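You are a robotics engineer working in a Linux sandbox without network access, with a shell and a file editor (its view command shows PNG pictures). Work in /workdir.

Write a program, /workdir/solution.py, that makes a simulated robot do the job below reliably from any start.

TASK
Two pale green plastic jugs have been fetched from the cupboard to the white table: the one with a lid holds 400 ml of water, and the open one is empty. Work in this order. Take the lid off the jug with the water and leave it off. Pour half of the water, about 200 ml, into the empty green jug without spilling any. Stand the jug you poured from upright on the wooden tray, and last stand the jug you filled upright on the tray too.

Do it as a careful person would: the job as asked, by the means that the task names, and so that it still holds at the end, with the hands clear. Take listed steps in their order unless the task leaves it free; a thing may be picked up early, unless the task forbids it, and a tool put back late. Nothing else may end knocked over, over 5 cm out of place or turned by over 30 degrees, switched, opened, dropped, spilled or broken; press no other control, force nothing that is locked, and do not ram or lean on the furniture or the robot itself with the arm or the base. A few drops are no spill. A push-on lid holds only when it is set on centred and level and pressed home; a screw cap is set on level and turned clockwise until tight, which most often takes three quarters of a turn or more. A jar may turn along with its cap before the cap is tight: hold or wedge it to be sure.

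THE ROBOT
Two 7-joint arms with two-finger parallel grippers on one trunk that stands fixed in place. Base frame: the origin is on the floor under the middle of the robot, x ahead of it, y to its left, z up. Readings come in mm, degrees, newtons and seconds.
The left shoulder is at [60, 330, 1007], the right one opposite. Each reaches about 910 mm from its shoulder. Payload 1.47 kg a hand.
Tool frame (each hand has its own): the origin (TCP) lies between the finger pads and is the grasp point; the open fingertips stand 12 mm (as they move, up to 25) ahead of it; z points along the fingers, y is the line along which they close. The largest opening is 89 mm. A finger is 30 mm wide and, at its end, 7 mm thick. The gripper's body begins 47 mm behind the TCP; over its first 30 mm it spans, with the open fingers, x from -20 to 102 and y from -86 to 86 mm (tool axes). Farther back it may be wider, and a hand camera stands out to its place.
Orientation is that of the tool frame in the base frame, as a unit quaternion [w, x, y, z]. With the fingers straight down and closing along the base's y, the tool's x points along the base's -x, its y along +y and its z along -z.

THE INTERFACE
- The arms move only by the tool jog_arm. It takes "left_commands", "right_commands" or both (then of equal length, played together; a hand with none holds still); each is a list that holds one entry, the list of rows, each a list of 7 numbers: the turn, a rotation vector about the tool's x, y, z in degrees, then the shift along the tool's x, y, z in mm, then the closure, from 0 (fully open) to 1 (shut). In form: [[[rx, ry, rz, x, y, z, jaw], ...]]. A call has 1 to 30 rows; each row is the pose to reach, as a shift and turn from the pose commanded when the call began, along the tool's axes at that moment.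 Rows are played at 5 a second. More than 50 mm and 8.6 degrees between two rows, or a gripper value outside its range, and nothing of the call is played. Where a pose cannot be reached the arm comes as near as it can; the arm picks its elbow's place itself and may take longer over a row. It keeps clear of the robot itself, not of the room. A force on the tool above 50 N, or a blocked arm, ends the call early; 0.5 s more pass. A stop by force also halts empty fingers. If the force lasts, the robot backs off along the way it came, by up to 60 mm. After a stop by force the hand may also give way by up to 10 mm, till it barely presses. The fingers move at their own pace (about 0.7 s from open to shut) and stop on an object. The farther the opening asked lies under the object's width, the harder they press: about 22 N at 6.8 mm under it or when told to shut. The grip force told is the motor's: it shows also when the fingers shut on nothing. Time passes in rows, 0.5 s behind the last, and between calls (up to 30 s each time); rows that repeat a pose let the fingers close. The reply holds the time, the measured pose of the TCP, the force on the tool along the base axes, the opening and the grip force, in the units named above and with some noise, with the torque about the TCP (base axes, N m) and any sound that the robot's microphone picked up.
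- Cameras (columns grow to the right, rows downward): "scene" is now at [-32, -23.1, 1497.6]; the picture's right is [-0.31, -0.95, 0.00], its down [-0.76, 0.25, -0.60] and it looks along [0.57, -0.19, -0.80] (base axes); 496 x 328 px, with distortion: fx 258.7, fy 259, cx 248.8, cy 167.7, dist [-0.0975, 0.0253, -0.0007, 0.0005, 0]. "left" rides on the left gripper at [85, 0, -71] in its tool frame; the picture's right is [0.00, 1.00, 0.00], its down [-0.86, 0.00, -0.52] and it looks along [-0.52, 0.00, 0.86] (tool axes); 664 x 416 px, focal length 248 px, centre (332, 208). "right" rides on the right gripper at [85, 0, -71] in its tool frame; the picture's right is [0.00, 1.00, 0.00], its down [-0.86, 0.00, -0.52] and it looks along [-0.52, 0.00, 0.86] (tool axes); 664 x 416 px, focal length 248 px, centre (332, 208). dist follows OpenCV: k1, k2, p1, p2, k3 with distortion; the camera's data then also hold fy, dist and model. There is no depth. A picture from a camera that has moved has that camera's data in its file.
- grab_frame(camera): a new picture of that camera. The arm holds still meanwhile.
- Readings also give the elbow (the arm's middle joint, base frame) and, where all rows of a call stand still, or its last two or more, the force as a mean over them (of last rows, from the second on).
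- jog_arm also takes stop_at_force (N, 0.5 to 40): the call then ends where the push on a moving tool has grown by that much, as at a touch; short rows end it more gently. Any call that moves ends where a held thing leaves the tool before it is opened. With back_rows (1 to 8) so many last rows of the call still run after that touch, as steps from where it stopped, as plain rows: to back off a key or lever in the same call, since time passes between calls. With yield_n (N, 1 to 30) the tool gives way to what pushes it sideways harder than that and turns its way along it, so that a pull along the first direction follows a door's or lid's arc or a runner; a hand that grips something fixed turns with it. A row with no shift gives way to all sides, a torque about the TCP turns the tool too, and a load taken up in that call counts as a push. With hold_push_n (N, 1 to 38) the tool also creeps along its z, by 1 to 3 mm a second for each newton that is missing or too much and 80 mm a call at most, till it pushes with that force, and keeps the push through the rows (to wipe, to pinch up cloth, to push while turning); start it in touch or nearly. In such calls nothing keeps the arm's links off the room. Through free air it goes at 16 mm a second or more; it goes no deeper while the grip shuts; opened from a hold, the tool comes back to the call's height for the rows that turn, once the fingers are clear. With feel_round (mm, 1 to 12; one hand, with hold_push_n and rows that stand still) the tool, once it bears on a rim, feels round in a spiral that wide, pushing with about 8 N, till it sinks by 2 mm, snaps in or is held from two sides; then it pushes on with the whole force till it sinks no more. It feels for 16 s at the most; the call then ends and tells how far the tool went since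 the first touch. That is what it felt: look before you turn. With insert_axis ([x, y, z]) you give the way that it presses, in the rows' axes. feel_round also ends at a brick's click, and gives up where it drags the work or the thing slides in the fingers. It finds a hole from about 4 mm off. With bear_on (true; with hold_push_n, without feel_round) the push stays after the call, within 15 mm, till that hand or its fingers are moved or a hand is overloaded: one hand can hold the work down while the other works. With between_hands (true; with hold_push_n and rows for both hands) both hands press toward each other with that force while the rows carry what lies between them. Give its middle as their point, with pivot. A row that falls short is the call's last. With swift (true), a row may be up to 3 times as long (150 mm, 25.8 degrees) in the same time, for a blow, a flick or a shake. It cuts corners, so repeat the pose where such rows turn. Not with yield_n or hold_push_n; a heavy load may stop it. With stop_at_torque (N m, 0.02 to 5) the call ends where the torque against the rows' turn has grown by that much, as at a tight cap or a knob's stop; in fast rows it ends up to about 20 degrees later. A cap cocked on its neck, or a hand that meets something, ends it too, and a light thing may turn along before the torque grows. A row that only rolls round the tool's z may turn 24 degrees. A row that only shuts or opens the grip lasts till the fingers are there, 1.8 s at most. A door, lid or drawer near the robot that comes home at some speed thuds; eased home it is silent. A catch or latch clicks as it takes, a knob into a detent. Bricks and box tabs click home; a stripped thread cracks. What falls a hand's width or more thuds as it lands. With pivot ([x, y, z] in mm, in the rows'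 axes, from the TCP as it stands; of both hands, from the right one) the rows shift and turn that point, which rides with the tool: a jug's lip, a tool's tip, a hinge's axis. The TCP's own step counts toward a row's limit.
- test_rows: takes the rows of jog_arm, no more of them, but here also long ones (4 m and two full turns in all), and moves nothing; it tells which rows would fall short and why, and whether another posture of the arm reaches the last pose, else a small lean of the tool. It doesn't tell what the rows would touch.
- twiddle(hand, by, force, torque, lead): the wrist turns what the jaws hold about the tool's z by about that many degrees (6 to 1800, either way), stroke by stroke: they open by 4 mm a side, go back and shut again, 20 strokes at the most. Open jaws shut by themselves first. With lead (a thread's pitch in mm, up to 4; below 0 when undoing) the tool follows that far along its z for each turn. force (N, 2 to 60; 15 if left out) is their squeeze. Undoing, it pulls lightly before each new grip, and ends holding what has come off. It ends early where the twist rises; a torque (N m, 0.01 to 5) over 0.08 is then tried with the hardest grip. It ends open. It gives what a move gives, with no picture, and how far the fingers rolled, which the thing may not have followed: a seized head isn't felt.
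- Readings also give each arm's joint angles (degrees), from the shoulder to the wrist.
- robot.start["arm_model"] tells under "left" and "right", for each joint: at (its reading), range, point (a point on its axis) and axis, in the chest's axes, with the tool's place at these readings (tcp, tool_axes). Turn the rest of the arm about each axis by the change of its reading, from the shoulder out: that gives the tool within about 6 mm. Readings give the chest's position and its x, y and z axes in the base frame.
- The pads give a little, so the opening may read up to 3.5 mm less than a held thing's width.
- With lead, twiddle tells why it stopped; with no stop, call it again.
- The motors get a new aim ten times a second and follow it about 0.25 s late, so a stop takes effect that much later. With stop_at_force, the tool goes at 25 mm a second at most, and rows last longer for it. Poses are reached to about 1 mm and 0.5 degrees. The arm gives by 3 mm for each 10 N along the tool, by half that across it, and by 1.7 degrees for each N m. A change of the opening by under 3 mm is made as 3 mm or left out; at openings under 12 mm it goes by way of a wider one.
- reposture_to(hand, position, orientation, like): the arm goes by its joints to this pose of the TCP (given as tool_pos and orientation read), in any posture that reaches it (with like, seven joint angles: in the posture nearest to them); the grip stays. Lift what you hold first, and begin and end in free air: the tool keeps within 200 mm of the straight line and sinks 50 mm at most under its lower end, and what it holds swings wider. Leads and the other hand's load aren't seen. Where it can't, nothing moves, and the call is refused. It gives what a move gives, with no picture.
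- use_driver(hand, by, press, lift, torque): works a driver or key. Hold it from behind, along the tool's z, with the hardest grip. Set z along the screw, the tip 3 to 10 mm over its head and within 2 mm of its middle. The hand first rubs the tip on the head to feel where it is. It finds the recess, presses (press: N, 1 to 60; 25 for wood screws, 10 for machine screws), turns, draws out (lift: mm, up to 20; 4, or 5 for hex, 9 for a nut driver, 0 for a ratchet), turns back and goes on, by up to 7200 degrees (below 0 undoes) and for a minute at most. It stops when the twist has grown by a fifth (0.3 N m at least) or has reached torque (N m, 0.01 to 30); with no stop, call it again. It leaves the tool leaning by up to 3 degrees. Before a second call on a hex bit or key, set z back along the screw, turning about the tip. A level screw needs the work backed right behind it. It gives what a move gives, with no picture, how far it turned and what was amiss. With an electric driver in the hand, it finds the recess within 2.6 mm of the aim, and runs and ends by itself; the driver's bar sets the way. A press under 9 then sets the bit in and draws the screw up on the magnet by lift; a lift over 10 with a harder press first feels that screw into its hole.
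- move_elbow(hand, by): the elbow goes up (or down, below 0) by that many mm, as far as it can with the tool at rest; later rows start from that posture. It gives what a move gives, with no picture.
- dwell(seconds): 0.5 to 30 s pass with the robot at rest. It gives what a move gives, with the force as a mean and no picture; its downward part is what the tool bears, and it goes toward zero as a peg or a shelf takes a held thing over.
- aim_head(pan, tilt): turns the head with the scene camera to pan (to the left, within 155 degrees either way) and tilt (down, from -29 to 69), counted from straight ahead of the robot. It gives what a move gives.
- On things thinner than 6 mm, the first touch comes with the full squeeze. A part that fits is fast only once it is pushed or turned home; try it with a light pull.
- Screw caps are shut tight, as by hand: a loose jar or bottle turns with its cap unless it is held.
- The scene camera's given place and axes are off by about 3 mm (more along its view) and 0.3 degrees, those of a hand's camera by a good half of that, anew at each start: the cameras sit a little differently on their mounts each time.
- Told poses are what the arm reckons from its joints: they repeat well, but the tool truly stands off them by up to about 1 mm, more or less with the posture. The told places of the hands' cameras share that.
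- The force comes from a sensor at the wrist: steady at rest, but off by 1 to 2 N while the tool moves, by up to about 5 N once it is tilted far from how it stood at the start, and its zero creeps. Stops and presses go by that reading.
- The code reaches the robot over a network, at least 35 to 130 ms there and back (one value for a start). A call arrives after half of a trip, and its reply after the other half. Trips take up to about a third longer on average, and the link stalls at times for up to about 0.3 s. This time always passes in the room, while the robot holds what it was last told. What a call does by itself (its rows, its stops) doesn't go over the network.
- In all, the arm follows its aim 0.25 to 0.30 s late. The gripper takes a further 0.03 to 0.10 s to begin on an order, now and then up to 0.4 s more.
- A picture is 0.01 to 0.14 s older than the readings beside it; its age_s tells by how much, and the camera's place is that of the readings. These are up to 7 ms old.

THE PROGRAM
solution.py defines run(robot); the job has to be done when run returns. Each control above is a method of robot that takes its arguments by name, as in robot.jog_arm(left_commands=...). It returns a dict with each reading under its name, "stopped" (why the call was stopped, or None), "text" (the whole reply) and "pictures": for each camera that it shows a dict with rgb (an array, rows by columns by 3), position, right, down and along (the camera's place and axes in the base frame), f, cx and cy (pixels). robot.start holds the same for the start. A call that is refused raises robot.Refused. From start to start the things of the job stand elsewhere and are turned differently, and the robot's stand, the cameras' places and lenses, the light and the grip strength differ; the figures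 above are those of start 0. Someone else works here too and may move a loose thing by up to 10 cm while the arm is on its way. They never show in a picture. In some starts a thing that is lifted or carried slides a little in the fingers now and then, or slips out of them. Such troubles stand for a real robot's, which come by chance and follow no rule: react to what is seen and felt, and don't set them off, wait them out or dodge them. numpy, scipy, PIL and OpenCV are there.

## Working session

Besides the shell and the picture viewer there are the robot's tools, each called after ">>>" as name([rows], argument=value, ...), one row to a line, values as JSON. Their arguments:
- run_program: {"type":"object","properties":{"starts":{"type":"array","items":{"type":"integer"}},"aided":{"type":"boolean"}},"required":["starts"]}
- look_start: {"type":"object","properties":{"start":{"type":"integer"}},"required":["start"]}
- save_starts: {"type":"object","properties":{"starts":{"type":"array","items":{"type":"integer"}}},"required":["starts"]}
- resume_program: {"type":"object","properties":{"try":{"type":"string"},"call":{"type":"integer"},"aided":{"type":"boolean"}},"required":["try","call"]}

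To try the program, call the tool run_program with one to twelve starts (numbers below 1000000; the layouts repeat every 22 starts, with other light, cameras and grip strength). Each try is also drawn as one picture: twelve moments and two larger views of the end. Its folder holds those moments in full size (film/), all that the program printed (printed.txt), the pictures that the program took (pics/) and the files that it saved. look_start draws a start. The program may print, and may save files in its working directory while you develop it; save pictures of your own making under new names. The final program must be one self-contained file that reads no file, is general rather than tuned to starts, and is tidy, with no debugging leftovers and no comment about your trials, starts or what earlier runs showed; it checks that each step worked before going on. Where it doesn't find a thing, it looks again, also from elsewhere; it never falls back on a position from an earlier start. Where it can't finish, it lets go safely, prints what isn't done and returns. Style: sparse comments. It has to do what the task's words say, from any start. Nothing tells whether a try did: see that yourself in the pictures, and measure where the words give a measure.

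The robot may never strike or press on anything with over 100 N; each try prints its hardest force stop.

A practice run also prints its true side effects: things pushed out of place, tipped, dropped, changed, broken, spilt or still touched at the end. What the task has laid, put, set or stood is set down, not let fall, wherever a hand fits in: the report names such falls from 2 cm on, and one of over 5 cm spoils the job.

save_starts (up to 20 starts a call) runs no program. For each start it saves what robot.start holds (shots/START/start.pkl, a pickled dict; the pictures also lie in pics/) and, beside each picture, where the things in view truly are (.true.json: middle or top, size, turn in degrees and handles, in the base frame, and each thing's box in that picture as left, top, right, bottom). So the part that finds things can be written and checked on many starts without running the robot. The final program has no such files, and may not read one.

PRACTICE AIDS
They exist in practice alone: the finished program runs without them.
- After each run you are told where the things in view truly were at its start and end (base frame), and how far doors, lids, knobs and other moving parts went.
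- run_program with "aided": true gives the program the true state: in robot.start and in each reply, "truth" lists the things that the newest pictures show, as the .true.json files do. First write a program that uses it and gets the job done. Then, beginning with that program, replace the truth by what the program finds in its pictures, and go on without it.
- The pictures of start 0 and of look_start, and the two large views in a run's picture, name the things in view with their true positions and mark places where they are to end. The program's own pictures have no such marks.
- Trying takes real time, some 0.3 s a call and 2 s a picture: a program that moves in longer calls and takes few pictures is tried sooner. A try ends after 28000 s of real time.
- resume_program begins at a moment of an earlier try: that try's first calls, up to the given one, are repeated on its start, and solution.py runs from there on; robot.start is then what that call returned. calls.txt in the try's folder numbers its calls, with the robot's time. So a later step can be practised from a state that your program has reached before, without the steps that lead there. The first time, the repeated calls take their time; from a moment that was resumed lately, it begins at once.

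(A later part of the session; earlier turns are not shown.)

```bash
cd /workdir; cat src/e_job.py
```

```text
# ---------------------------------------------------------------- the job

class Job:
    def __init__(self, robot):
        self.robot = robot
        self.arms = [Arm(robot, name) for name in ("left", "right")]
        self.things, self.full, self.empty, self.lid = [], None, None, None
        self.tray, self.free, self.lid_green, self.tab = None, None, None, 0.0
        self.water, self.poured, self.lag = None, 0.0, POUR_LAG

    def other(self, arm):
        return self.arms[arm is self.arms[0]]

    def other_jug(self, jug):
        return self.empty if jug is self.full else self.full

    def holder(self, thing):
        return next((arm for arm in self.arms if arm.held is thing), None)

    def on_tray(self, s, margin=0.0):
        return (np.abs((s[:3] - self.tray[:3]) @ spin(2, self.tray[3]))[:2] < TRAY_HALF - margin).all()

    def floor_under(self, thing):
        return TABLE + TRAY_FLOOR * self.on_tray(thing.s) - thing.foot

    def carries(self, arm):
        thing = arm.held
        return thing is not None and arm.has(arm.grip.width) and thing.s[2] > self.floor_under(thing) + 5

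    def room(self, arm, near=(), without=(), other=None):
        things = [t for t in self.things if t is not arm.held and t not in without]
        if other is None:
            other = self.other(arm).outline(load=self.other(arm).load)
        return Room(things, self.tray, other, near)

    def park(self, *arms):
        waiting = [arm for arm in arms if arm.grip is None]
        for _ in range(3):
            waiting = [arm for arm in waiting if not arm.travel(PARKED, self.room(arm))]
        if waiting:
            raise Failure(f"the {waiting[0].name} arm found no clear way back")

    # Looking.

    def look(self, *arms, scene=True):
        views = []
        for name in [arm.name for arm in arms] + ["scene"] * scene:
            blockers = np.vstack([arm.outline()[:9 if arm.name == name else None] for arm in self.arms])
            views.append(View(self.robot.grab_frame(camera=name)["pictures"][name], blockers))
        return views

    def watch(self, arm, points, way=None):
        """Takes a free hand to where its camera sees the points, clear of the other arm's way."""
        worker = self.other(arm)
        track = np.vstack([worker.q] + ([] if way is None else [t[::2] for t in way.tracks.values()]))
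        room = self.room(arm, other=worker.outline(track, worker.load))
        n, rng = 500, arm.rng
        slope = np.radians(rng.uniform(30, 62, (n, 1)))
        along = heading(rng.uniform(0, 360, n)) * np.cos(slope) - UP * np.sin(slope)
        R = frame(along, np.cross(along, UP)) @ spin(2, rng.uniform(-40, 40, n)) @ CAMERA_AXES.T
        eyes = points.mean(0) - along * rng.uniform(330, 470, (n, 1))
        pick, q, ease = arm.postures(eyes - R @ CAMERA, R, room, 80)
        there = way.tracks[next(iter(way.tracks))][-1] if way else worker.q
        sight = sight_gap(eyes[pick][:, None], points, worker.outline(there, worker.load)).min(1)
        merit = np.minimum(ease, 1) + np.clip(sight / 60, -1, 0.5) - norm(q - arm.q) / 700
        best = np.argmax(np.where(ease > 0.7, merit, -99))
        arm.travel(q[best] if ease[best] > 0.7 else PARKED, self.room(arm))

    def survey(self):
        for attempt, pan in enumerate((-8, -25, 15, -8)):
            self.robot.aim_head(pan=pan, tilt=52)
            for arm in self.arms:
                if attempt:
                    self.watch(arm, np.array([[550.0, 200.0 if arm.name == "left" else -250.0, TABLE + 80]]))
            self.park(*self.arms * (not attempt))
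            views = self.look(*self.arms)
            jugs = find_jugs(views, HANDLE_PARTS + BODY_PARTS, (560, -50), (300, 550), most=4)[:2]
            jugs = sorted(((lid_colour(views, s), s) for s, _ in jugs), key=lambda jug: jug[0])
            tray = find_tray(views)
            if len(jugs) == 2 and tray is not None and jugs[1][0] > jugs[0][0] + 0.04:
                self.empty, self.full = Thing("empty jug", jugs[0][1]), Thing("full jug", jugs[1][1], lid=True)
                self.lid = Thing("lid", self.full.s, jug=False, lid=True)
                self.things, self.tray, self.free = [self.full, self.empty], tray, find_free(views, tray)
                self.lid_green = (jugs[0][0] + jugs[1][0]) / 2
                middle = (self.full.s + self.empty.s + tray) / 3
                self.robot.aim_head(pan=float(azimuth(middle)), tilt=50)
                return
        raise Failure("the two jugs and the tray were not all seen")

    def locate(self, jug, views):
        """Looks for a standing jug around where it was; tells whether it was seen with its handle."""
        others = [t for t in self.things if t is not jug]
        found = find_jugs(views, jug.parts, jug.s[:2], (140, 140), jug.s[2], others, guess=[jug.s[:3]])
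        if not found:
            return False
        s, sure = found[0]
        unmoved = norm(s[:2] - jug.s[:2]) < 10
        s[3] = jug.s[3] + wrap(s[3] - jug.s[3]) * (sure or not unmoved)
        jug.s = s
        return sure or unmoved

    def locate_tray(self, views):
        found = find_tray(views, self.tray)
        if found is None:
            return False
        riders = [t for t in self.things if t.jug and not self.holder(t) and self.on_tray(t.s)]
        shift, self.tray = found - self.tray, found
        for jug in riders * bool(norm(shift[:2]) > NUDGE):
            jug.s = jug.s + shift * [1, 1, 0, 0, 0, 0]
            self.locate(jug, views)
        return True

    def seek(self, locate, points, arms):
        """Looks until `locate` is satisfied, from other places too; gives the last views."""
        for attempt in range(4):
            views = self.look(*self.arms)
            if locate(views):
                return views
            for arm in arms:
                self.watch(arm, points + arm.rng.normal(0, 25, 3))
        raise Failure("a thing is no longer in sight")

    def check_grip(self, arm, views):
        """Follows a slide of the held jug in the fingers."""
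        others = [t for t in self.things if t is not arm.held]
        grip, support = fit_held(views, *arm.pose(), arm.grip, arm.held.parts, others)
        slid = norm(grip.p - arm.grip.p) > 3 or norm(turn_between(grip.R, arm.grip.R)) > 2.5
        if support > 0.5 and slid:
            arm.grip = grip
            arm.held.s = grip.state(*arm.aim)

    # Planning.

    def tray_places(self, jug):
        across, along = (a.ravel() for a in np.meshgrid(np.arange(-50, 51, 10), np.arange(-115, 116, 10)))
        local = np.column_stack([across, along, 0 * along])[np.abs(along) > 70]
        places = local @ spin(2, self.tray[3]).T + self.tray[:3]
        places[:, 2] = norm(np.abs(local) - [0, 100, 0]) / 400
        for other in self.things:
            if other is not jug:
                places = places[norm(places[:, :2] - other.s[:2]) > (145 if other.jug else 108)]
        return places

    def table_places(self, arm, thing):
        places = np.column_stack([self.free[:, :2], np.maximum(100 - self.free[:, 2], 0) / 150])
        for other in self.things:
            if other is not thing:
                apart = norm(places[:, :2] - other.s[:2])
                places[:, 2] += np.maximum(200 - apart, 0) / 300
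                places = places[apart > 118]
        clear = [not self.on_tray(np.r_[place[:2], 0], -60) for place in places]
        return places[(norm(places[:, :2] - arm.points[0, :2]) < 730) & np.array(clear, bool)]

    def plan_onward(self, search, jug, pour, other=None):
        """Adds the rest of the jug's way to a search: the pour if asked, and the tray."""
        arm, load = search.arm, search.grip.in_tool(jug.bulk)
        room = self.room(arm, without=[jug], other=other)
        if pour:
            search.pour(self.empty.s, room, self.room(arm, [self.empty], [jug], other), load)
        search.stand(self.tray_places(jug), TABLE + TRAY_FLOOR, room, load)
        return search

    def plan_lid(self, arm, jug, s, holder):
        """The best way to pull the lid off a jug at s and to set it on the table."""
        jugs, places, ways = [Thing("open jug", s), self.other_jug(jug)], self.table_places(arm, self.lid), []
        close_room, room = (Room(jugs, self.tray, holder, near) for near in (jugs[:1], []))
        for yaw in (self.tab, self.tab + 180):
            search = Search.reaching(arm, Grip.on_tab(yaw), np.tile(s, (60, 1)), close_room, 25)
            search.go("pull", [moved(search.s, up=LID_PULL)], [1], close_room)
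            search.stand(places, TABLE - LID_FOOT, room, search.grip.in_tool(LID_BALLS))
            ways += search.ways()
        return best_of(ways)

    def reach_handle(self, jug, states, arms):
        """Searches that take the handle of a jug at one of the states, by arm and side."""
        for arm in arms:
            room = self.room(arm, near=[jug], other=self.other(arm).outline(PARKED))
            for side in (1, -1):
                yield Search.reaching(arm, Grip.on_handle(side), states, room, max(len(states) // 3, 20))

    def plan_turn(self, jug, yaw):
        """The best way to swivel a jug on the spot."""
        ways, by = [], wrap(yaw - jug.s[3])
        for arm in self.arms:
            room = self.room(arm, near=[jug], other=self.other(arm).outline(PARKED))
            for grip in (Grip.on_bar(0.0), Grip.on_bar(180.0)):
                search = Search.reaching(arm, grip, np.tile(jug.s, (70, 1)), room, 30)
                search.select(np.repeat(np.arange(len(search.q)), 2))
                turn = np.resize([by, by - 360 * np.sign(by)], len(search.q))
                search.cost += np.abs(turn) / 1200
                search.go("turn", [moved(search.s, yaw=turn)], [14], room, grip.in_tool(HANDLE_BALLS))
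                search.leave(room)
                ways += search.ways()
        return best_of(ways)

    def plan_steadying(self, jug, way):
        """The hold for taking the lid off: that of the given way, else one by the other hand."""
        s, holds = way.keys["in"][-1], [way]
        for search in self.reach_handle(jug, np.tile(s, (50, 1)), [self.other(way.arm)]):
            for hold in search.ways():
                hold.ease, hold.cost = min(hold.ease, way.ease), way.cost + 0.2
                holds.append(hold)
        for hold in holds:
            lid = self.plan_lid(self.other(hold.arm), jug, s, hold.arm.outline(hold.tracks["in"][-1]))
            hold.ease = min(hold.ease, lid.ease) if lid else 0
        return best_of(holds)

    def plan_taking(self, jug, pour, turning):
        """The best way to take a jug for what is left to do with it, after a turn if asked."""
        turns = self.arms[0].rng.uniform(-180, 180, 800) if turning else np.zeros(150)
        ways, best = [], None
        for search in self.reach_handle(jug, moved(jug.s, yaw=turns), self.arms):
            ways += self.plan_onward(search, jug, pour, self.other(search.arm).outline(PARKED)).ways(5)
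        for way in sorted(ways, key=lambda way: -way.worth):
            if best and best.worth >= way.worth - 0.15 * turning:
                break
            if jug.lid:
                way = self.plan_steadying(jug, way)
            if way and turning:
                way.turn = self.plan_turn(jug, way.keys["in"][-1][3])
                way.ease = min(way.ease, way.turn.ease) if way.turn else 0
                way.cost += 0.15
            best = best_of([best, way])
        return best

    # Handling.

    def as_planned(self, way, jug, views):
        """Whether all still stands as it did when the way was planned."""
        planned = way.keys["in"][-1]
        if len(views) > 1:
            other = self.other_jug(jug)
            before = other.s
            if self.locate(other, views) and norm(other.s[:2] - before[:2]) > NUDGE:
                return False
        if not self.locate(jug, views):
            return False
        if way.grip.width == TAB_THICK:
            tab = find_tab(views[0], jug.s)
            if abs(wrap(2 * (tab - self.tab))) > 44:
                self.tab = tab
                return False
        return norm(jug.s[:2] - planned[:2]) < 25 and abs(wrap(jug.s[3] - planned[3])) < 15

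    def close_in(self, way, jug):
        """Brings the hand to its grip, looking at each station; False if that needs a new plan."""
        arm, grip = way.arm, way.grip
        arm.open_to(grip.opening)
        if not arm.travel(way.start, self.room(arm)):
            return False
        arm.grip, arm.station = grip, grip.stations[0]
        for following in grip.stations[1:] + [(0, 0)]:
            last = following == (0, 0)
            if last and grip.width == HANDLE_THICK and self.water is None:
                arm.tare = arm.weigh(10)
            for _ in range(4):
                expected = jug.s
                if not self.as_planned(way, jug, self.look(arm, scene=arm.station == grip.stations[0])):
                    self.withdraw(arm)
                    return False
                if not last or norm(grip.tool(jug.s)[0] - grip.tool(expected)[0]) < 3:
                    break
                arm.trace(grip, [moved(jug.s, *arm.station)] * 2, speed=30)
            station, arm.station = arm.station, following
            arm.trace(grip, [moved(jug.s, *station), moved(jug.s, *following)], speed=30 if last else 80)
        arm.open_to(0)
        if not arm.has(grip.width):
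            raise Failure(f"the {arm.name} hand did not get its grip")
        return True

    def withdraw(self, arm):
        """Lets go of a thing that stands, and backs away to the grip's first station."""
        grip, arm.held, arm.grip = arm.grip, None, None
        if grip is not None:
            arm.open_to(grip.opening)
            up, back = np.subtract(grip.stations[0], arm.station)
            arm.shift(-back * arm.aim[1][:, 2], speed=50)
            arm.shift(up * UP)

    def release(self, *arms):
        for arm in arms:
            if self.carries(arm):
                self.put_on_table(arm)
            self.withdraw(arm)

    def refresh(self, jug):
        """With the hands clear, finds the jug again and notes what else has been moved."""
        self.park(*self.arms)
        free = [arm for arm in self.arms if arm.grip is None]
        views = self.seek(lambda views: self.locate(jug, views), ring(70, 110, 4) + jug.s[:3], free)
        self.locate_tray(views)
        self.locate(self.other_jug(jug), views)
        self.park(*self.arms)
        return views

    def take(self, jug, pour):
        """Takes a jug by its handle, after turning it where it stands awkwardly; gives the arm."""
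        turned = False
        for attempt in range(6):
            if self.holder(jug):
                return self.holder(jug)
            self.release(*self.arms)
            self.refresh(jug)
            way = self.plan_taking(jug, pour, False)
            if way is None or (way.ease < 0.7 and not turned):
                way = best_of([way, self.plan_taking(jug, pour, True)])
            if way and way.turn:
                if not self.close_in(way.turn, jug):
                    continue
                arm, (first, last) = way.turn.arm, way.turn.keys["turn"]
                arm.held, turned = jug, True
                arm.trace(arm.grip, [jug.s, moved(jug.s, yaw=last[3] - first[3] - wrap(jug.s[3] - first[3]))])
                self.withdraw(arm)
                self.park(arm)
            if way and self.close_in(way, jug):
                way.arm.held = jug
        raise Failure(f"found no way to take the {jug.name}")

    def put_on_table(self, arm):
        thing, other = arm.held, self.other(arm)
        for attempt in range(4):
            search = Search.holding(arm)
            search.stand(self.table_places(arm, thing), TABLE - thing.foot, self.room(arm), arm.load)
            way = best_of(search.ways())
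            if way:
                arm.trace(arm.grip, way.keys["to stand"])
                return self.set_down(arm)
            if attempt and not self.carries(other):
                self.withdraw(other)
                self.park(other)
        raise Failure(f"found no place for the {thing.name}")

    def set_down(self, arm):
        """Lowers the held thing until it bears on what is under it, and lets go."""
        thing = arm.held
        floor = self.floor_under(thing)
        above = state(*thing.s[[0, 1, 3]], min(floor + 28, thing.s[2]))
        arm.trace(arm.grip, [thing.s, above], speed=70)
        for touches in range(6):
            before = thing.s[2]
            if arm.shift((floor - 10 - before) * UP, speed=5, stop_at_force=3.0):
                raise Failure(f"nothing was felt under the {thing.name}")
            if touches and before - thing.s[2] < 1:
                break
        thing.s = state(*thing.s[[0, 1, 3]], floor)
        self.withdraw(arm)

    def bring(self, arm, pour):
        """Carries the held jug up to the other jug or over the tray, and follows if that is moved."""
        jug, leg = arm.held, "to pour" if pour else "to stand"
        for attempt in range(6):
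            goal = self.empty.s if pour else self.tray
            way = best_of(self.plan_onward(Search.holding(arm), jug, pour).ways())
            keys = [] if way is None else [*way.keys[leg], *way.keys["pour" if pour else "down"]]
            if not keys or not arm.can_follow(*arm.grip.tool(between(keys, [6] * len(keys)))):
                self.park(self.other(arm))
                continue
            if pour:
                points = np.vstack([ring(50, 173, 4), ring(42, 20, 4)]) + goal[:3]
                way.tracks = {name: way.tracks[name] for name in (leg, "pour")}
            else:
                points = box(*TRAY_HALF, TRAY_SIDE, TRAY_SIDE)[::2] @ spin(2, goal[3]).T + goal[:3]
            self.watch(self.other(arm), points, way)
            arm.trace(arm.grip, way.keys[leg], speed=70)
            locate = (lambda views: self.locate(self.empty, views)) if pour else self.locate_tray
            self.check_grip(arm, self.seek(locate, points, [self.other(arm)]))
            if norm((self.empty.s if pour else self.tray)[:2] - goal[:2]) < NUDGE:
                return
        self.release(arm)
        raise Failure(f"found no way to carry the {jug.name}")

    # The steps.

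    def covered(self):
        """Looks where the lid is; gives the jug that it is on, or None."""
        jugs = [self.full, self.empty]
        views = self.look(*self.arms) if self.holder(self.full) else self.refresh(self.full)
        for jug in jugs:
            jug.lid = bool(lid_colour(views, jug.s) > self.lid_green)
            if jug.lid:
                return jug
        place = find_lid(views, self.lid.s, jugs)
        if place is not None:
            self.lid.s = state(*place[:2], 0.0, TABLE - LID_FOOT)
            self.things = jugs + [self.lid]
        return None

    def pull_lid(self, jug):
        """One hand holds the jug down by its handle while the other pulls the lid up by its tab."""
        holder = self.take(jug, pour=jug is self.full)
        arm = self.other(holder)
        for attempt in range(3):
            way = self.plan_lid(arm, jug, jug.s, holder.outline())
            if way and self.close_in(way, jug):
                break
        else:
            raise Failure("found no way to the lid")
        arm.held, self.lid.s, jug.lid = self.lid, jug.s, False
        before = arm.downward()
        if not arm.shift(LID_PULL * UP, speed=7) or arm.downward() - before > 6:
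            arm.trace(arm.grip, [self.lid.s, jug.s], speed=10)
            self.withdraw(arm)
            raise Failure("the lid did not come off")

    def take_lid_off(self):
        if not self.holder(self.lid):
            jug = self.full if self.full.lid else self.covered()
            if jug is None:
                return
            self.pull_lid(jug)
        arm, holder = self.holder(self.lid), self.holder(self.full)
        self.put_on_table(arm)
        self.things = [self.full, self.empty, self.lid]
        self.release(*[self.other(arm)] * (not holder))
        self.park(arm)
        if self.covered():
            raise Failure("the lid is still on a jug")
        if holder and holder.held:
            way = best_of(self.plan_onward(Search.holding(holder), self.full, True).ways())
            if way is None or way.ease < 0.7:
                self.withdraw(holder)

    def tip(self, arm, tilt, rate):
        jug = arm.held
        path = pouring(self.empty.s, jug.s[3], np.linspace(jug.s[4], tilt, 40))
        if not arm.glide(*arm.grip.tool(path), speed=50, rate=rate):
            raise Failure("the jug met something while it was tilted")

    def pour_half(self):
        arm = self.take(self.full, pour=True)
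        if self.water is None:
            arm.shift(20 * UP, speed=30)
            self.water = (arm.weigh(10) - arm.tare) * ML_PER_NEWTON - JUG_GRAMS
        wanted = (self.water + STATED_ML) / 4
        self.bring(arm, pour=True)
        level = min(tilt_leaving(self.water) - 6, 54)
        self.tip(arm, level, 10)
        start = arm.weigh(16) * ML_PER_NEWTON + self.poured
        for share in (0.55, 1, 1, 1):
            if self.poured > wanted - 14:
                break
            if self.poured > share * wanted - 30 and share < 1:
                continue
            before = self.empty.s
            views = self.seek(lambda views: self.locate(self.empty, views),
                              ring(50, 173, 4) + before[:3], [self.other(arm)])
            self.check_grip(arm, views)
            if norm(self.empty.s[:2] - before[:2]) > NUDGE:
                raise Failure("the empty jug was moved")
            self.tip(arm, level, 10)
            tilt = min(tilt_leaving(self.water - share * wanted) + self.lag, POUR_PATH[-1, 0])
            self.tip(arm, tilt_leaving(self.water - self.poured), 4)
            self.tip(arm, tilt, 1.2)
            self.robot.dwell(seconds=7)
            self.tip(arm, level, 6)
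            self.poured = start - arm.weigh(16) * ML_PER_NEWTON
            self.lag = tilt - tilt_leaving(self.water - self.poured)
        self.tip(arm, 0, 10)
        print(f"Poured about {self.poured:.0f} ml of {self.water:.0f} ml.")
        if self.poured < wanted - 35:
            raise Failure("too little water ran out")

    def stand_on_tray(self, jug):
        if self.holder(jug) or not self.on_tray(jug.s, 50):
            arm = self.take(jug, pour=False)
            self.bring(arm, pour=False)
            self.set_down(arm)
        self.refresh(jug)
        if not self.on_tray(jug.s, 50):
            raise Failure(f"the {jug.name} is not on the tray")

    # When a step has failed.

    def level(self, arm):
        """Brings a tilted jug upright again, clear of whatever stands there now."""
        search = Search.holding(arm)
        n, rng = search.branch(), arm.rng
        dry = moved(search.s, up=10.0)
        dry[:, 4] = np.minimum(dry[:, 4], 50)
        goal = dry * [1, 1, 0, 1, 0, 0] + np.c_[rng.normal(0, 70, (n, 2)), TABLE + rng.uniform(CARRY, 220, n),
                                                np.zeros((n, 3))]
        search.cost += norm(goal[:, :3] - dry[:, :3]) / 1000
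        search.go("level", [dry, goal], [1, 8], self.room(arm), arm.load)
        way = best_of(search.ways())
        if way is None:
            return self.tip(arm, 0, 10)
        arm.trace(arm.grip, way.keys["level"], speed=50, rate=10)

    def recover(self):
        """Levels a tilted jug, and frees each hand that carries nothing."""
        for arm in self.arms:
            thing = arm.held
            if not self.carries(arm):
                if thing is not None:
                    thing.s = state(*thing.s[[0, 1, 3]], self.floor_under(thing))
                self.withdraw(arm)
            elif thing.s[4] > 5:
                self.level(arm)

    def let_go(self):
        self.release(*self.arms)
        self.park(*self.arms)


def attempt(robot, action):
    try:
        action()
        return True
    except (Failure, robot.Refused) as error:
        print(f"Trouble: {error}")
        return False


def run(robot):
    job = Job(robot)
    steps = [("find the jugs and the tray", job.survey),
             ("take the lid off", job.take_lid_off),
             ("pour half of the water", job.pour_half),
             ("stand the jug poured from on the tray", lambda: job.stand_on_tray(job.full)),
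             ("stand the filled jug on the tray", lambda: job.stand_on_tray(job.empty))]
    for i, (_, step) in enumerate(steps):
        for _ in range(4):
            if attempt(robot, step):
                break
            attempt(robot, job.recover)
        else:
            attempt(robot, job.let_go)
            print("Not done: " + "; ".join(name for name, _ in steps[i:]) + ".")
            return
    print("Done.")
```

```bash
cd /workdir; cat src/c_motion.py src/d_plan.py
```

```text
# ---------------------------------------------------------------- arms

WRIST_BALLS = np.array([[0, 0, -270, 48], [0, 0, -225, 48], [0, 0, -175, 45.0]])
HAND_BALLS = np.array([[0, -18, -120, 40], [0, 18, -120, 40], [0, -24, -72, 32], [0, 24, -72, 32],
                       [-40, 0, -98, 26], [55, 0, -105, 15], [88, 0, -80, 30],
                       [0, -48, -40, 20], [0, 48, -40, 20], [0, 0, -15, 30], [0, 0, 8, 24.0]])
TRUNK_BALLS = np.vstack([balls([[60, y, z] for y in (-330, 330) for z in (790, 890)], 75),
                         balls([[-90, 0, z] for z in range(800, 1450, 90)], 60),
                         balls([[-80, 0, 1530]], 120)])
PARKED = np.array([-32.0, -20.0, 0.0, 105.0, 24.0, 88.0, 100.0])


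def solid_gap(level, height):
    return (np.hypot(np.maximum(level, 0), np.maximum(height, 0))
            + np.minimum(np.maximum(level, height), 0))


def ball_gap(centres, radii, others, other_radii):
    square = ((centres ** 2).sum(-1)[..., None] + (others ** 2).sum(-1)[..., None, :]
              - 2 * centres @ np.swapaxes(others, -1, -2))
    return (np.sqrt(np.maximum(square, 0)) - radii[:, None] - other_radii).min((-1, -2))


class Room:
    """What an arm has to keep clear of. The hand and its load may come close to `near` things."""

    def __init__(self, things, tray, other_arm, near=()):
        self.tray, self.spheres = tray, np.vstack([TRUNK_BALLS, other_arm])
        self.posts = np.array([post for t in things for post in t.posts()]).reshape(-1, 4)
        self.far = np.array([t not in near for t in things for _ in t.posts()], bool)

    def gap(self, centres, radii, close=False):
        posts = self.posts[self.far] if close else self.posts
        z = centres[..., 2]
        gaps = [solid_gap(norm(centres[..., :2] - post[:2]) - post[2], z - post[3]) for post in posts]
        if self.tray is not None:
            local = (centres - self.tray[:3]) @ spin(2, self.tray[3])
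            out = np.abs(local[..., :2]) - TRAY_HALF + 6
            top = np.where(out[..., 1] > out[..., 0], TRAY_END, TRAY_SIDE)
            gaps.append(solid_gap(np.abs(solid_gap(out[..., 0], out[..., 1])) - 6, local[..., 2] - top))
        # The table behind the tray, and all of it until that is found, counts as full of tall things.
        behind = 300.0 if self.tray is None else self.tray[0] + TRAY_HALF[0] + 15
        gaps.append(solid_gap(behind - centres[..., 0], z - TABLE - 270))
        return (np.min(gaps, 0) - radii).min(-1)


class Arm:
    def __init__(self, robot, name):
        self.robot, self.name = robot, name
        start = robot.start
        model = start["arm_model"][name]
        origin, axes = np.array(start["chest position"]), np.array(start["chest axes"]).T
        self.zero = np.array(model["at"])
        self.low, self.high = np.array(model["range"]).T
        self.points = np.array(model["point"]) @ axes.T + origin
        self.axes = np.array(model["axis"]) @ axes.T
        self.axes /= norm(self.axes)[:, None]
        self.cross = np.array([np.cross(np.eye(3), a) for a in self.axes])
        self.tcp = axes @ model["tcp"] + origin
        tool = axes @ np.array(model["tool_axes"]).T
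        self.tool = frame(tool[:, 2], tool[:, 0])
        self.to_elbow = np.sign(self.axes[4] @ (self.points[3] - self.points[4]))
        self.rng = np.random.default_rng(1)
        self.seeds, self.index = self.catalogue()
        self.jaw, self.tare = 0.0, 0.0
        self.held, self.grip, self.station = None, None, None
        self.now = start
        self.aim = self.pose()

    def read(self, key):
        return np.array(self.now[f"{self.name}_{key}"], float)

    @property
    def q(self):
        return self.read("joint angles")

    @property
    def load(self):
        return None if self.held is None else self.grip.in_tool(self.held.bulk)

    def pose(self):
        return self.read("tool_pos"), Rotation.from_quat(np.roll(self.read("orientation"), -1)).as_matrix()

    # The model works on many postures at once.

    def chain(self, q):
        angle = np.radians(q - self.zero)[..., None, None]
        turns = np.eye(3) + np.sin(angle) * self.cross + (1 - np.cos(angle)) * (self.cross @ self.cross)
        R, shift = np.broadcast_to(np.eye(3), (len(q), 3, 3)), 0.0
        points, axes = np.empty((2, len(q), 7, 3))
        for j in range(7):
            points[:, j], axes[:, j] = R @ self.points[j] + shift, R @ self.axes[j]
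            R = R @ turns[:, j]
            shift = points[:, j] - R @ self.points[j]
        return R @ self.tcp + shift, R @ self.tool, points, axes

    def solve(self, q, p, R, rounds):
        """Least joint motion toward the poses, as the arm itself moves; also which got there."""
        for i in range(rounds + 1):
            at, Q, points, axes = self.chain(q)
            error = np.hstack([(p - at) / 300, Rotation.from_matrix(R @ Q.transpose(0, 2, 1)).as_rotvec()])
            if i == rounds:
                return q, norm(error) < 0.006
            J = np.concatenate([np.cross(axes, at[:, None] - points) / 300, axes], 2)
            error /= np.maximum(1, 2 * norm(error))[:, None]
            step = J @ np.linalg.solve(J.transpose(0, 2, 1) @ J + 1e-3 * np.eye(6), error[..., None])
            q = np.clip(q + np.degrees(step[..., 0]), self.low, self.high)

    def spheres(self, q, load=None):
        """Centres and radii: 4 of the upper arm, 5 of the forearm, the wrist, the hand, the load."""
        p, R, points, axes = self.chain(q)
        upper = [points[:, 1], (points[:, 1] + points[:, 2]) / 2, points[:, 2], points[:, 3]]
        fore = [points[:, 4] + axes[:, 4] * self.to_elbow * k for k in (330, 250, 165, 80, 0)]
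        rest = np.vstack([WRIST_BALLS, HAND_BALLS] + ([] if load is None else [load]))
        centres = np.concatenate([np.stack(upper + fore, 1), p[:, None] + rest[:, :3] @ R.transpose(0, 2, 1)], 1)
        return centres, np.r_[90, 80, 80, 90, 62, 60, 65, 82, 75, rest[:, 3]]

    def outline(self, q=None, load=None):
        centres, radii = self.spheres(np.atleast_2d(self.q if q is None else q), load)
        return np.column_stack([centres.reshape(-1, 3), np.tile(radii, len(centres))])

    def ease(self, q, room, load=None):
        """1 or more where a posture has room to spare, 0 at a joint's end or a touch."""
        c, r = self.spheres(q, load)
        hand, end = 9 + len(WRIST_BALLS), 9 + len(WRIST_BALLS) + len(HAND_BALLS)
        terms = [np.minimum(q - self.low, self.high - q).min(1) / 25,
                 room.gap(c[:, 2:hand], r[2:hand]) / 40,
                 (c[:, 2:hand, 2] - r[2:hand] - TABLE - 40).min(1) / 40,
                 room.gap(c[:, hand:end], r[hand:end], True) / 25,
                 (c[:, hand:end, 2] - r[hand:end] - TABLE).min(1) / 25,
                 ball_gap(c[:, 2:end], r[2:end], room.spheres[:, :3], room.spheres[:, 3]) / 30,
                 ball_gap(c[:, 7:], r[7:], c[:, :2], r[:2]) / 30,
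                 ball_gap(c[:, hand:], r[hand:], c[:, 2:7], r[2:7]) / 30]
        if load is not None:
            terms += [room.gap(c[:, end:], r[end:], True) / 15,
                      ball_gap(c[:, end:], r[end:], room.spheres[:, :3], room.spheres[:, 3]) / 15]
        return np.minimum(np.min(terms, 0), 1.5)

    def catalogue(self):
        """Random postures in front of the robot, filed by where they put the wrist and point the tool."""
        q = self.rng.uniform(self.low + 12, self.high - 12, (90000, 7))
        p, R, points, _ = self.chain(q)
        useful = (p[:, 0] > 100) & (p[:, 2] > TABLE) & (R[:, 2, 2] < 0.3) & (points[:, 3, 2] > TABLE + 100)
        return q[useful], cKDTree(np.hstack([p / 250 - R[..., 2], R[..., 2]])[useful])

    def postures(self, p, R, room, keep):
        """The easiest postures for the given poses: which pose, its joints and its ease."""
        nearest = self.index.query(np.hstack([p / 250 - R[..., 2], R[..., 2]]), 24)[1]
        q = self.seeds[nearest[np.arange(len(p)), self.rng.integers(0, 24, len(p))]]
        _, Q, _, axes = self.chain(q)
        roll = np.arctan2((R[..., 0] * np.cross(axes[:, 6], Q[..., 0])).sum(1), (R[..., 0] * Q[..., 0]).sum(1))
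        q[:, 6] = wrap(q[:, 6] + np.degrees(roll))
        q, reached = self.solve(q, p, R, 8)
        ease = np.where(reached, self.ease(q, room), -9)
        best = np.argsort(-np.minimum(ease, 1) + self.rng.uniform(0, 0.1, len(q)))[:keep]
        return best, q[best], ease[best]

    def follow(self, q, p, R, room, load=None):
        """Predicts the joints along paths of tool poses; gives them and the least ease on the way."""
        worst, track = np.full(len(q), 1.5), []
        at, Q = self.chain(q)[:2]
        p, R = np.broadcast_to(p, (len(q),) + p.shape[-2:]), np.broadcast_to(R, (len(q),) + R.shape[-3:])
        for i in range(p.shape[1]):
            turned = np.degrees(np.arccos(np.clip(((Q * R[:, i]).sum((1, 2)) - 1) / 2, -1, 1)))
            step = norm(p[:, i] - at) / 4 + turned + 0.5
            at, Q, before = p[:, i], R[:, i], q
            q, reached = self.solve(q, at, Q, 3)
            smooth = (3.5 - np.abs(q - before).max(1) / step) / 1.8
            worst = np.min([worst, self.ease(q, room, load), np.where(reached, smooth, -9)], 0)
            track.append(q)
        return np.stack(track, 1), worst

    # Moves of the real arm.

    def rows(self, p, R):
        p0, R0 = self.aim
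        turns = np.degrees(Rotation.from_matrix(R0.T @ R).as_rotvec())
        return {f"{self.name}_commands": [np.column_stack([turns, (p - p0) @ R0, np.full(len(p), self.jaw)]).tolist()]}

    def can_follow(self, p, R):
        pick = np.unique(np.linspace(0, len(p) - 1, 28).astype(int))
        return f"{self.name} hand would fall short" not in self.robot.test_rows(**self.rows(p[pick], R[pick]))

    def play(self, p, R, **options):
        """Plays rows; gives False if the call was stopped."""
        self.now = self.robot.jog_arm(**self.rows(p, R), **options)
        at, Q = self.pose()
        short = norm(at - p[-1]) > 8 or norm(turn_between(Q, R[-1])) > 3.5
        stopped = bool(self.now["stopped"])
        self.aim = (at, Q) if stopped or short else (p[-1], R[-1])
        if self.held is not None:
            self.held.s = self.grip.state(*self.aim)
            if not self.has(self.grip.width):
                raise Lost(f"the {self.held.name} slipped out of the fingers")
        if short and not stopped:
            raise Failure(f"the {self.name} arm fell short of its way")
        return not stopped

    def has(self, width):
        return abs(self.read("finger_gap") - width) < 4

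    def glide(self, p, R, speed=110.0, rate=20.0, **options):
        """Eases along a dense path of poses, blended in from where the tool now is."""
        fade = np.linspace(1, 0, len(p))[:, None]
        p = p + fade * (self.aim[0] - p[0])
        turns = (Rotation.from_rotvec(fade * Rotation.from_matrix(self.aim[1] @ R[0].T).as_rotvec())
                 * Rotation.from_matrix(R))
        angles = np.degrees((turns[1:] * turns[:-1].inv()).magnitude())
        time = np.r_[0, np.cumsum(np.maximum(norm(np.diff(p, axis=0)) / speed, angles / rate) + 1e-4)]
        calls = int(np.ceil(time[-1] / 5.8))
        t = np.linspace(0, 1, max(int(np.ceil(time[-1] / calls * 5)), 3) + 1)[1:]
        for call in range(calls):
            at = np.minimum((call + t * t * (3 - 2 * t)) / calls, 1) * time[-1]
            rows = np.column_stack([np.interp(at, time, axis) for axis in p.T])
            if not self.play(rows, Slerp(time, turns)(at).as_matrix(), **options):
                return False
        return True

    def trace(self, grip, keys, **options):
        for a, b in zip(keys, keys[1:]):
            if not self.glide(*grip.tool(np.linspace(a, b, 25)), **options):
                raise Failure(f"the {self.name} hand was stopped: {self.now['stopped']}")

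    def shift(self, step, **options):
        p, R = self.aim
        return norm(step) < 0.1 or self.glide(np.array([p, p + step]), np.array([R, R]), **options)

    def open_to(self, gap):
        self.jaw = float(np.clip(1 - gap / 88.8, 0, 1))
        self.play(self.aim[0][None], self.aim[1][None])

    def downward(self):
        self.now = self.robot.dwell(seconds=0.5)
        return -self.read("mean force")[2]

    def weigh(self, count):
        """The mean downward force. Friction in the reading differs after each move, so it averages."""
        p, R = self.aim
        side = heading(np.degrees(np.arctan2(R[1, 2], R[0, 2])) + 180)
        forces = []
        for i in range(count):
            self.play(np.array([p + side * 4 * ((i + 1) % 2)] * 4), np.array([R] * 4))
            forces.append(-self.read("mean force")[2])
        return float(np.mean(forces))

    def travel(self, goal, room):
        """Goes to a posture by the joints, on the shortest way that is clear; False if there is none."""
        if np.abs(goal - self.q).max() < 12 and norm(self.chain(goal[None])[0] - self.aim[0]) < 10:
            return True
        for attempt in range(6):
            q = self.q
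            spread = self.rng.uniform(0, 1, (160, 1)) * self.rng.normal(0, 55, (160, 7))
            spread[0] *= attempt > 0
            vias = np.clip((q + goal) / 2 + spread, self.low + 10, self.high - 10)
            vias[1::4] += self.rng.uniform(0.3, 1, (40, 1)) * (PARKED - vias[1::4])
            ways = between([q, vias, goal], [16, 16])
            ease = self.ease(ways.reshape(-1, 7), room).reshape(160, -1)
            ends = self.ease(np.array([q, goal]), room)
            allowance = np.maximum(1 - np.interp(np.arange(32), [-1, 4, 26, 31], [ends[0], 1, 1, ends[1]]), 0)
            ease = np.minimum((ease + allowance).min(1), 1)
            best = np.argmax(ease - (norm(vias - q) + norm(goal - vias)) / 1500)
            if ease[best] < 0.35:
                continue
            try:
                for target in ([vias[best]] if best or attempt else []) + [goal]:
                    self.reposture(target)
                return True
            except self.robot.Refused:
                continue
        return False

    def reposture(self, goal):
        # In short hops, so that the arm stays on the line that was checked.
        hops = int(np.ceil((np.abs(goal - self.q) / [45, 45, 60, 45, 70, 60, 120]).max()))
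        for q in np.linspace(self.q, goal, hops + 1)[1:]:
            p, R = self.chain(q[None])[:2]
            self.now = self.robot.reposture_to(
                hand=self.name, position=p[0].tolist(), like=q.tolist(),
                orientation=np.roll(Rotation.from_matrix(R[0]).as_quat(), 1).tolist())
            self.aim = self.pose()
            if self.now["stopped"]:
                raise Failure(f"the {self.name} arm was stopped: {self.now['stopped']}")


# ---------------------------------------------------------------- planning

CARRY = 80.0
# Tilt, and how far the lip then is short of the other jug's middle and above its rim.
POUR_PATH = np.array([[0, 95, 80], [25, 55, 62], [50, 20, 42], [62, 15, 32], [80, 15, 20.0]])


def pouring(target, yaw, tilt):
    """The states of a jug that is tilted toward the mouth of the jug at target."""
    yaw, tilt = np.broadcast_arrays(yaw, tilt)
    short, above = (np.interp(tilt, POUR_PATH[:, 0], POUR_PATH[:, k])[..., None] for k in (1, 2))
    place = target[:3] + heading(yaw) * (short - LIP[0]) + above * UP
    return np.concatenate([place, np.stack([yaw, tilt, 0 * yaw], -1)], -1)


def tilt_leaving(ml):
    """The tilt at which so much water stays in a jug."""
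    tilts, z = np.arange(85.0, 30.0, -1), np.arange(4.5, 172)
    radius = 40.5 + 9 * z / 168
    edge = np.clip(((172 - z) / np.tan(np.radians(tilts))[:, None] - 55) / radius, -1, 1)
    area = radius ** 2 * (np.arcsin(edge) + edge * np.sqrt(1 - edge ** 2) + np.pi / 2)
    return float(np.interp(ml, area.sum(1) / 1000, tilts))


class Way:
    """A planned way: the posture it starts in, and by the name of each leg its keys and joints."""

    def __init__(self, arm, grip, ease, cost, start, keys, tracks):
        self.arm, self.grip, self.start, self.keys, self.tracks = arm, grip, start, keys, tracks
        self.ease, self.cost, self.turn = min(ease, 1), cost, None

    @property
    def worth(self):
        return self.ease - self.cost


def best_of(ways):
    return max((way for way in ways if way and way.ease > 0.25), key=lambda way: way.worth, default=None)


class Search:
    """A beam search, with random choices, over the ways of one arm with one grip."""
    WIDTH, KEEP = 400, 50

    def __init__(self, arm, grip, q, s, ease):
        self.arm, self.grip, self.rng = arm, grip, arm.rng
        self.start, self.q, self.s, self.ease, self.cost = q, q, s, ease, np.zeros(len(q))
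        self.keys, self.tracks = {}, {}

    @classmethod
    def holding(cls, arm):
        return cls(arm, arm.grip, arm.q[None], arm.held.s[None], np.ones(1))

    @classmethod
    def reaching(cls, arm, grip, states, room, keep):
        """Begins at the grip's first station, in any posture, and goes in to the grip."""
        hover = moved(states, *grip.stations[0])
        pick, q, ease = arm.postures(*grip.tool(hover), room, keep)
        search = cls(arm, grip, q, hover[pick], ease)
        search.cost += norm(q - PARKED) / 3000
        search.select(ease > 0.25)
        pick = pick[ease > 0.25]
        search.go("in", [moved(states[pick], *grip.stations[1]), states[pick]], [3, 2], room)
        return search

    def select(self, pick):
        for name in ("start", "q", "s", "ease", "cost"):
            setattr(self, name, getattr(self, name)[pick])
        for legs in (self.keys, self.tracks):
            legs.update({name: leg[pick] for name, leg in legs.items()})

    def branch(self):
        """Copies the better ways, so that each can go on with several choices."""
        merit = np.minimum(self.ease, 1) - self.cost + self.rng.uniform(0, 0.15, len(self.q))
        order = np.argsort(-merit)[:self.KEEP]
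        self.select(np.resize(order, self.WIDTH if len(order) else 0))
        return len(self.q)

    def go(self, name, keys, counts, room, load=None, and_back=False):
        if not len(self.q):
            return
        keys = np.broadcast_arrays(self.s, *keys)
        track, ease = self.arm.follow(self.q, *self.grip.tool(between(keys, counts)), room, load)
        self.keys[name], self.tracks[name] = np.stack(keys, 1), track
        self.ease = np.minimum(self.ease, ease)
        if not and_back:
            self.q, self.s = track[:, -1], keys[-1]
        self.select(self.ease > 0.25)

    def handy_yaws(self, place, spread):
        """Random yaws for the thing at these places, such that the fingers point away from the shoulder."""
        if self.grip.width == TAB_THICK:
            return self.s[:, 3] + self.rng.normal(0, 30, len(self.s))
        outward, fingers = (azimuth(xy[..., :2] - self.arm.points[0, :2]) for xy in (self.s, place))
        bent = wrap(self.s[:, 3] + azimuth(self.grip.R[:, 2]) - outward)
        return self.s[:, 3] + fingers - outward - bent + self.rng.uniform(-spread, spread, len(bent))

    def carry(self, name, goal, room, load):
        """Rises, and goes to the goal by way of a random point."""
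        n = len(goal)
        height = np.maximum(self.s[:, 2], goal[:, 2] + self.rng.choice([0, 0, 60, 115], n))
        raised, over = (moved(s, up=height - s[:, 2]) for s in (self.s, goal))
        via = (raised + over) / 2
        via[:, :2] += self.rng.normal(0, 90, (n, 2)) * self.rng.integers(0, 2, (n, 1))
        way = np.stack([raised, via, over, goal], 1)
        self.cost += norm(np.diff(way[..., :4] * [1, 1, 3, 2], axis=1)).sum(1) / 4000
        if self.grip.width == TAB_THICK:
            # The lid had better not pass over the other jug or the tray.
            route = between([raised, via, over], [8, 8])[..., :3]
            self.cost += 0.03 * (room.gap((route * [1, 1, 0] + (TABLE + 20) * UP)[..., None, :], 50.0) < 0).sum(1)
        self.go(name, [raised, via, over, goal], [2, 5, 5, 2], room, load)

    def pour(self, target, room, close_room, load):
        self.branch()
        yaw = self.handy_yaws(target, 100)
        self.ease[np.abs(wrap(yaw - target[3])) < 55] = 0
        self.carry("to pour", pouring(target, yaw, 0.0), room, load)
        keys = [pouring(target, self.s[:, 3], tilt) for tilt in POUR_PATH[1:, 0]]
        self.go("pour", keys, [2, 2, 1, 2], close_room, load, and_back=True)

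    def stand(self, places, floor, room, load):
        """Carries the thing to one of the places (x, y, cost), sets it down and backs away."""
        self.select(np.full(len(self.q), len(places) > 0))
        place = places[self.rng.integers(0, max(len(places), 1), self.branch())]
        goal = np.zeros((len(place), 6))
        goal[:, :2], goal[:, 2], goal[:, 3] = place[:, :2], floor, self.handy_yaws(place, 65)
        self.cost += place[:, 2]
        self.carry("to stand", moved(goal, up=CARRY), room, load)
        self.go("down", [moved(self.s, up=-CARRY)], [3], room, load)
        self.leave(room)

    def leave(self, room):
        self.go("out", [moved(self.s, *station) for station in self.grip.stations[1::-1]], [2, 2], room)

    def ways(self, most=1):
        order = np.argsort(self.cost - np.minimum(self.ease, 1))
        order = order[np.sort(np.unique(self.start[order], axis=0, return_index=True)[1])][:most]
        return [Way(self.arm, self.grip, self.ease[i], self.cost[i], self.start[i],
                    *({name: leg[i] for name, leg in legs.items()} for legs in (self.keys, self.tracks)))
                for i in order]
```

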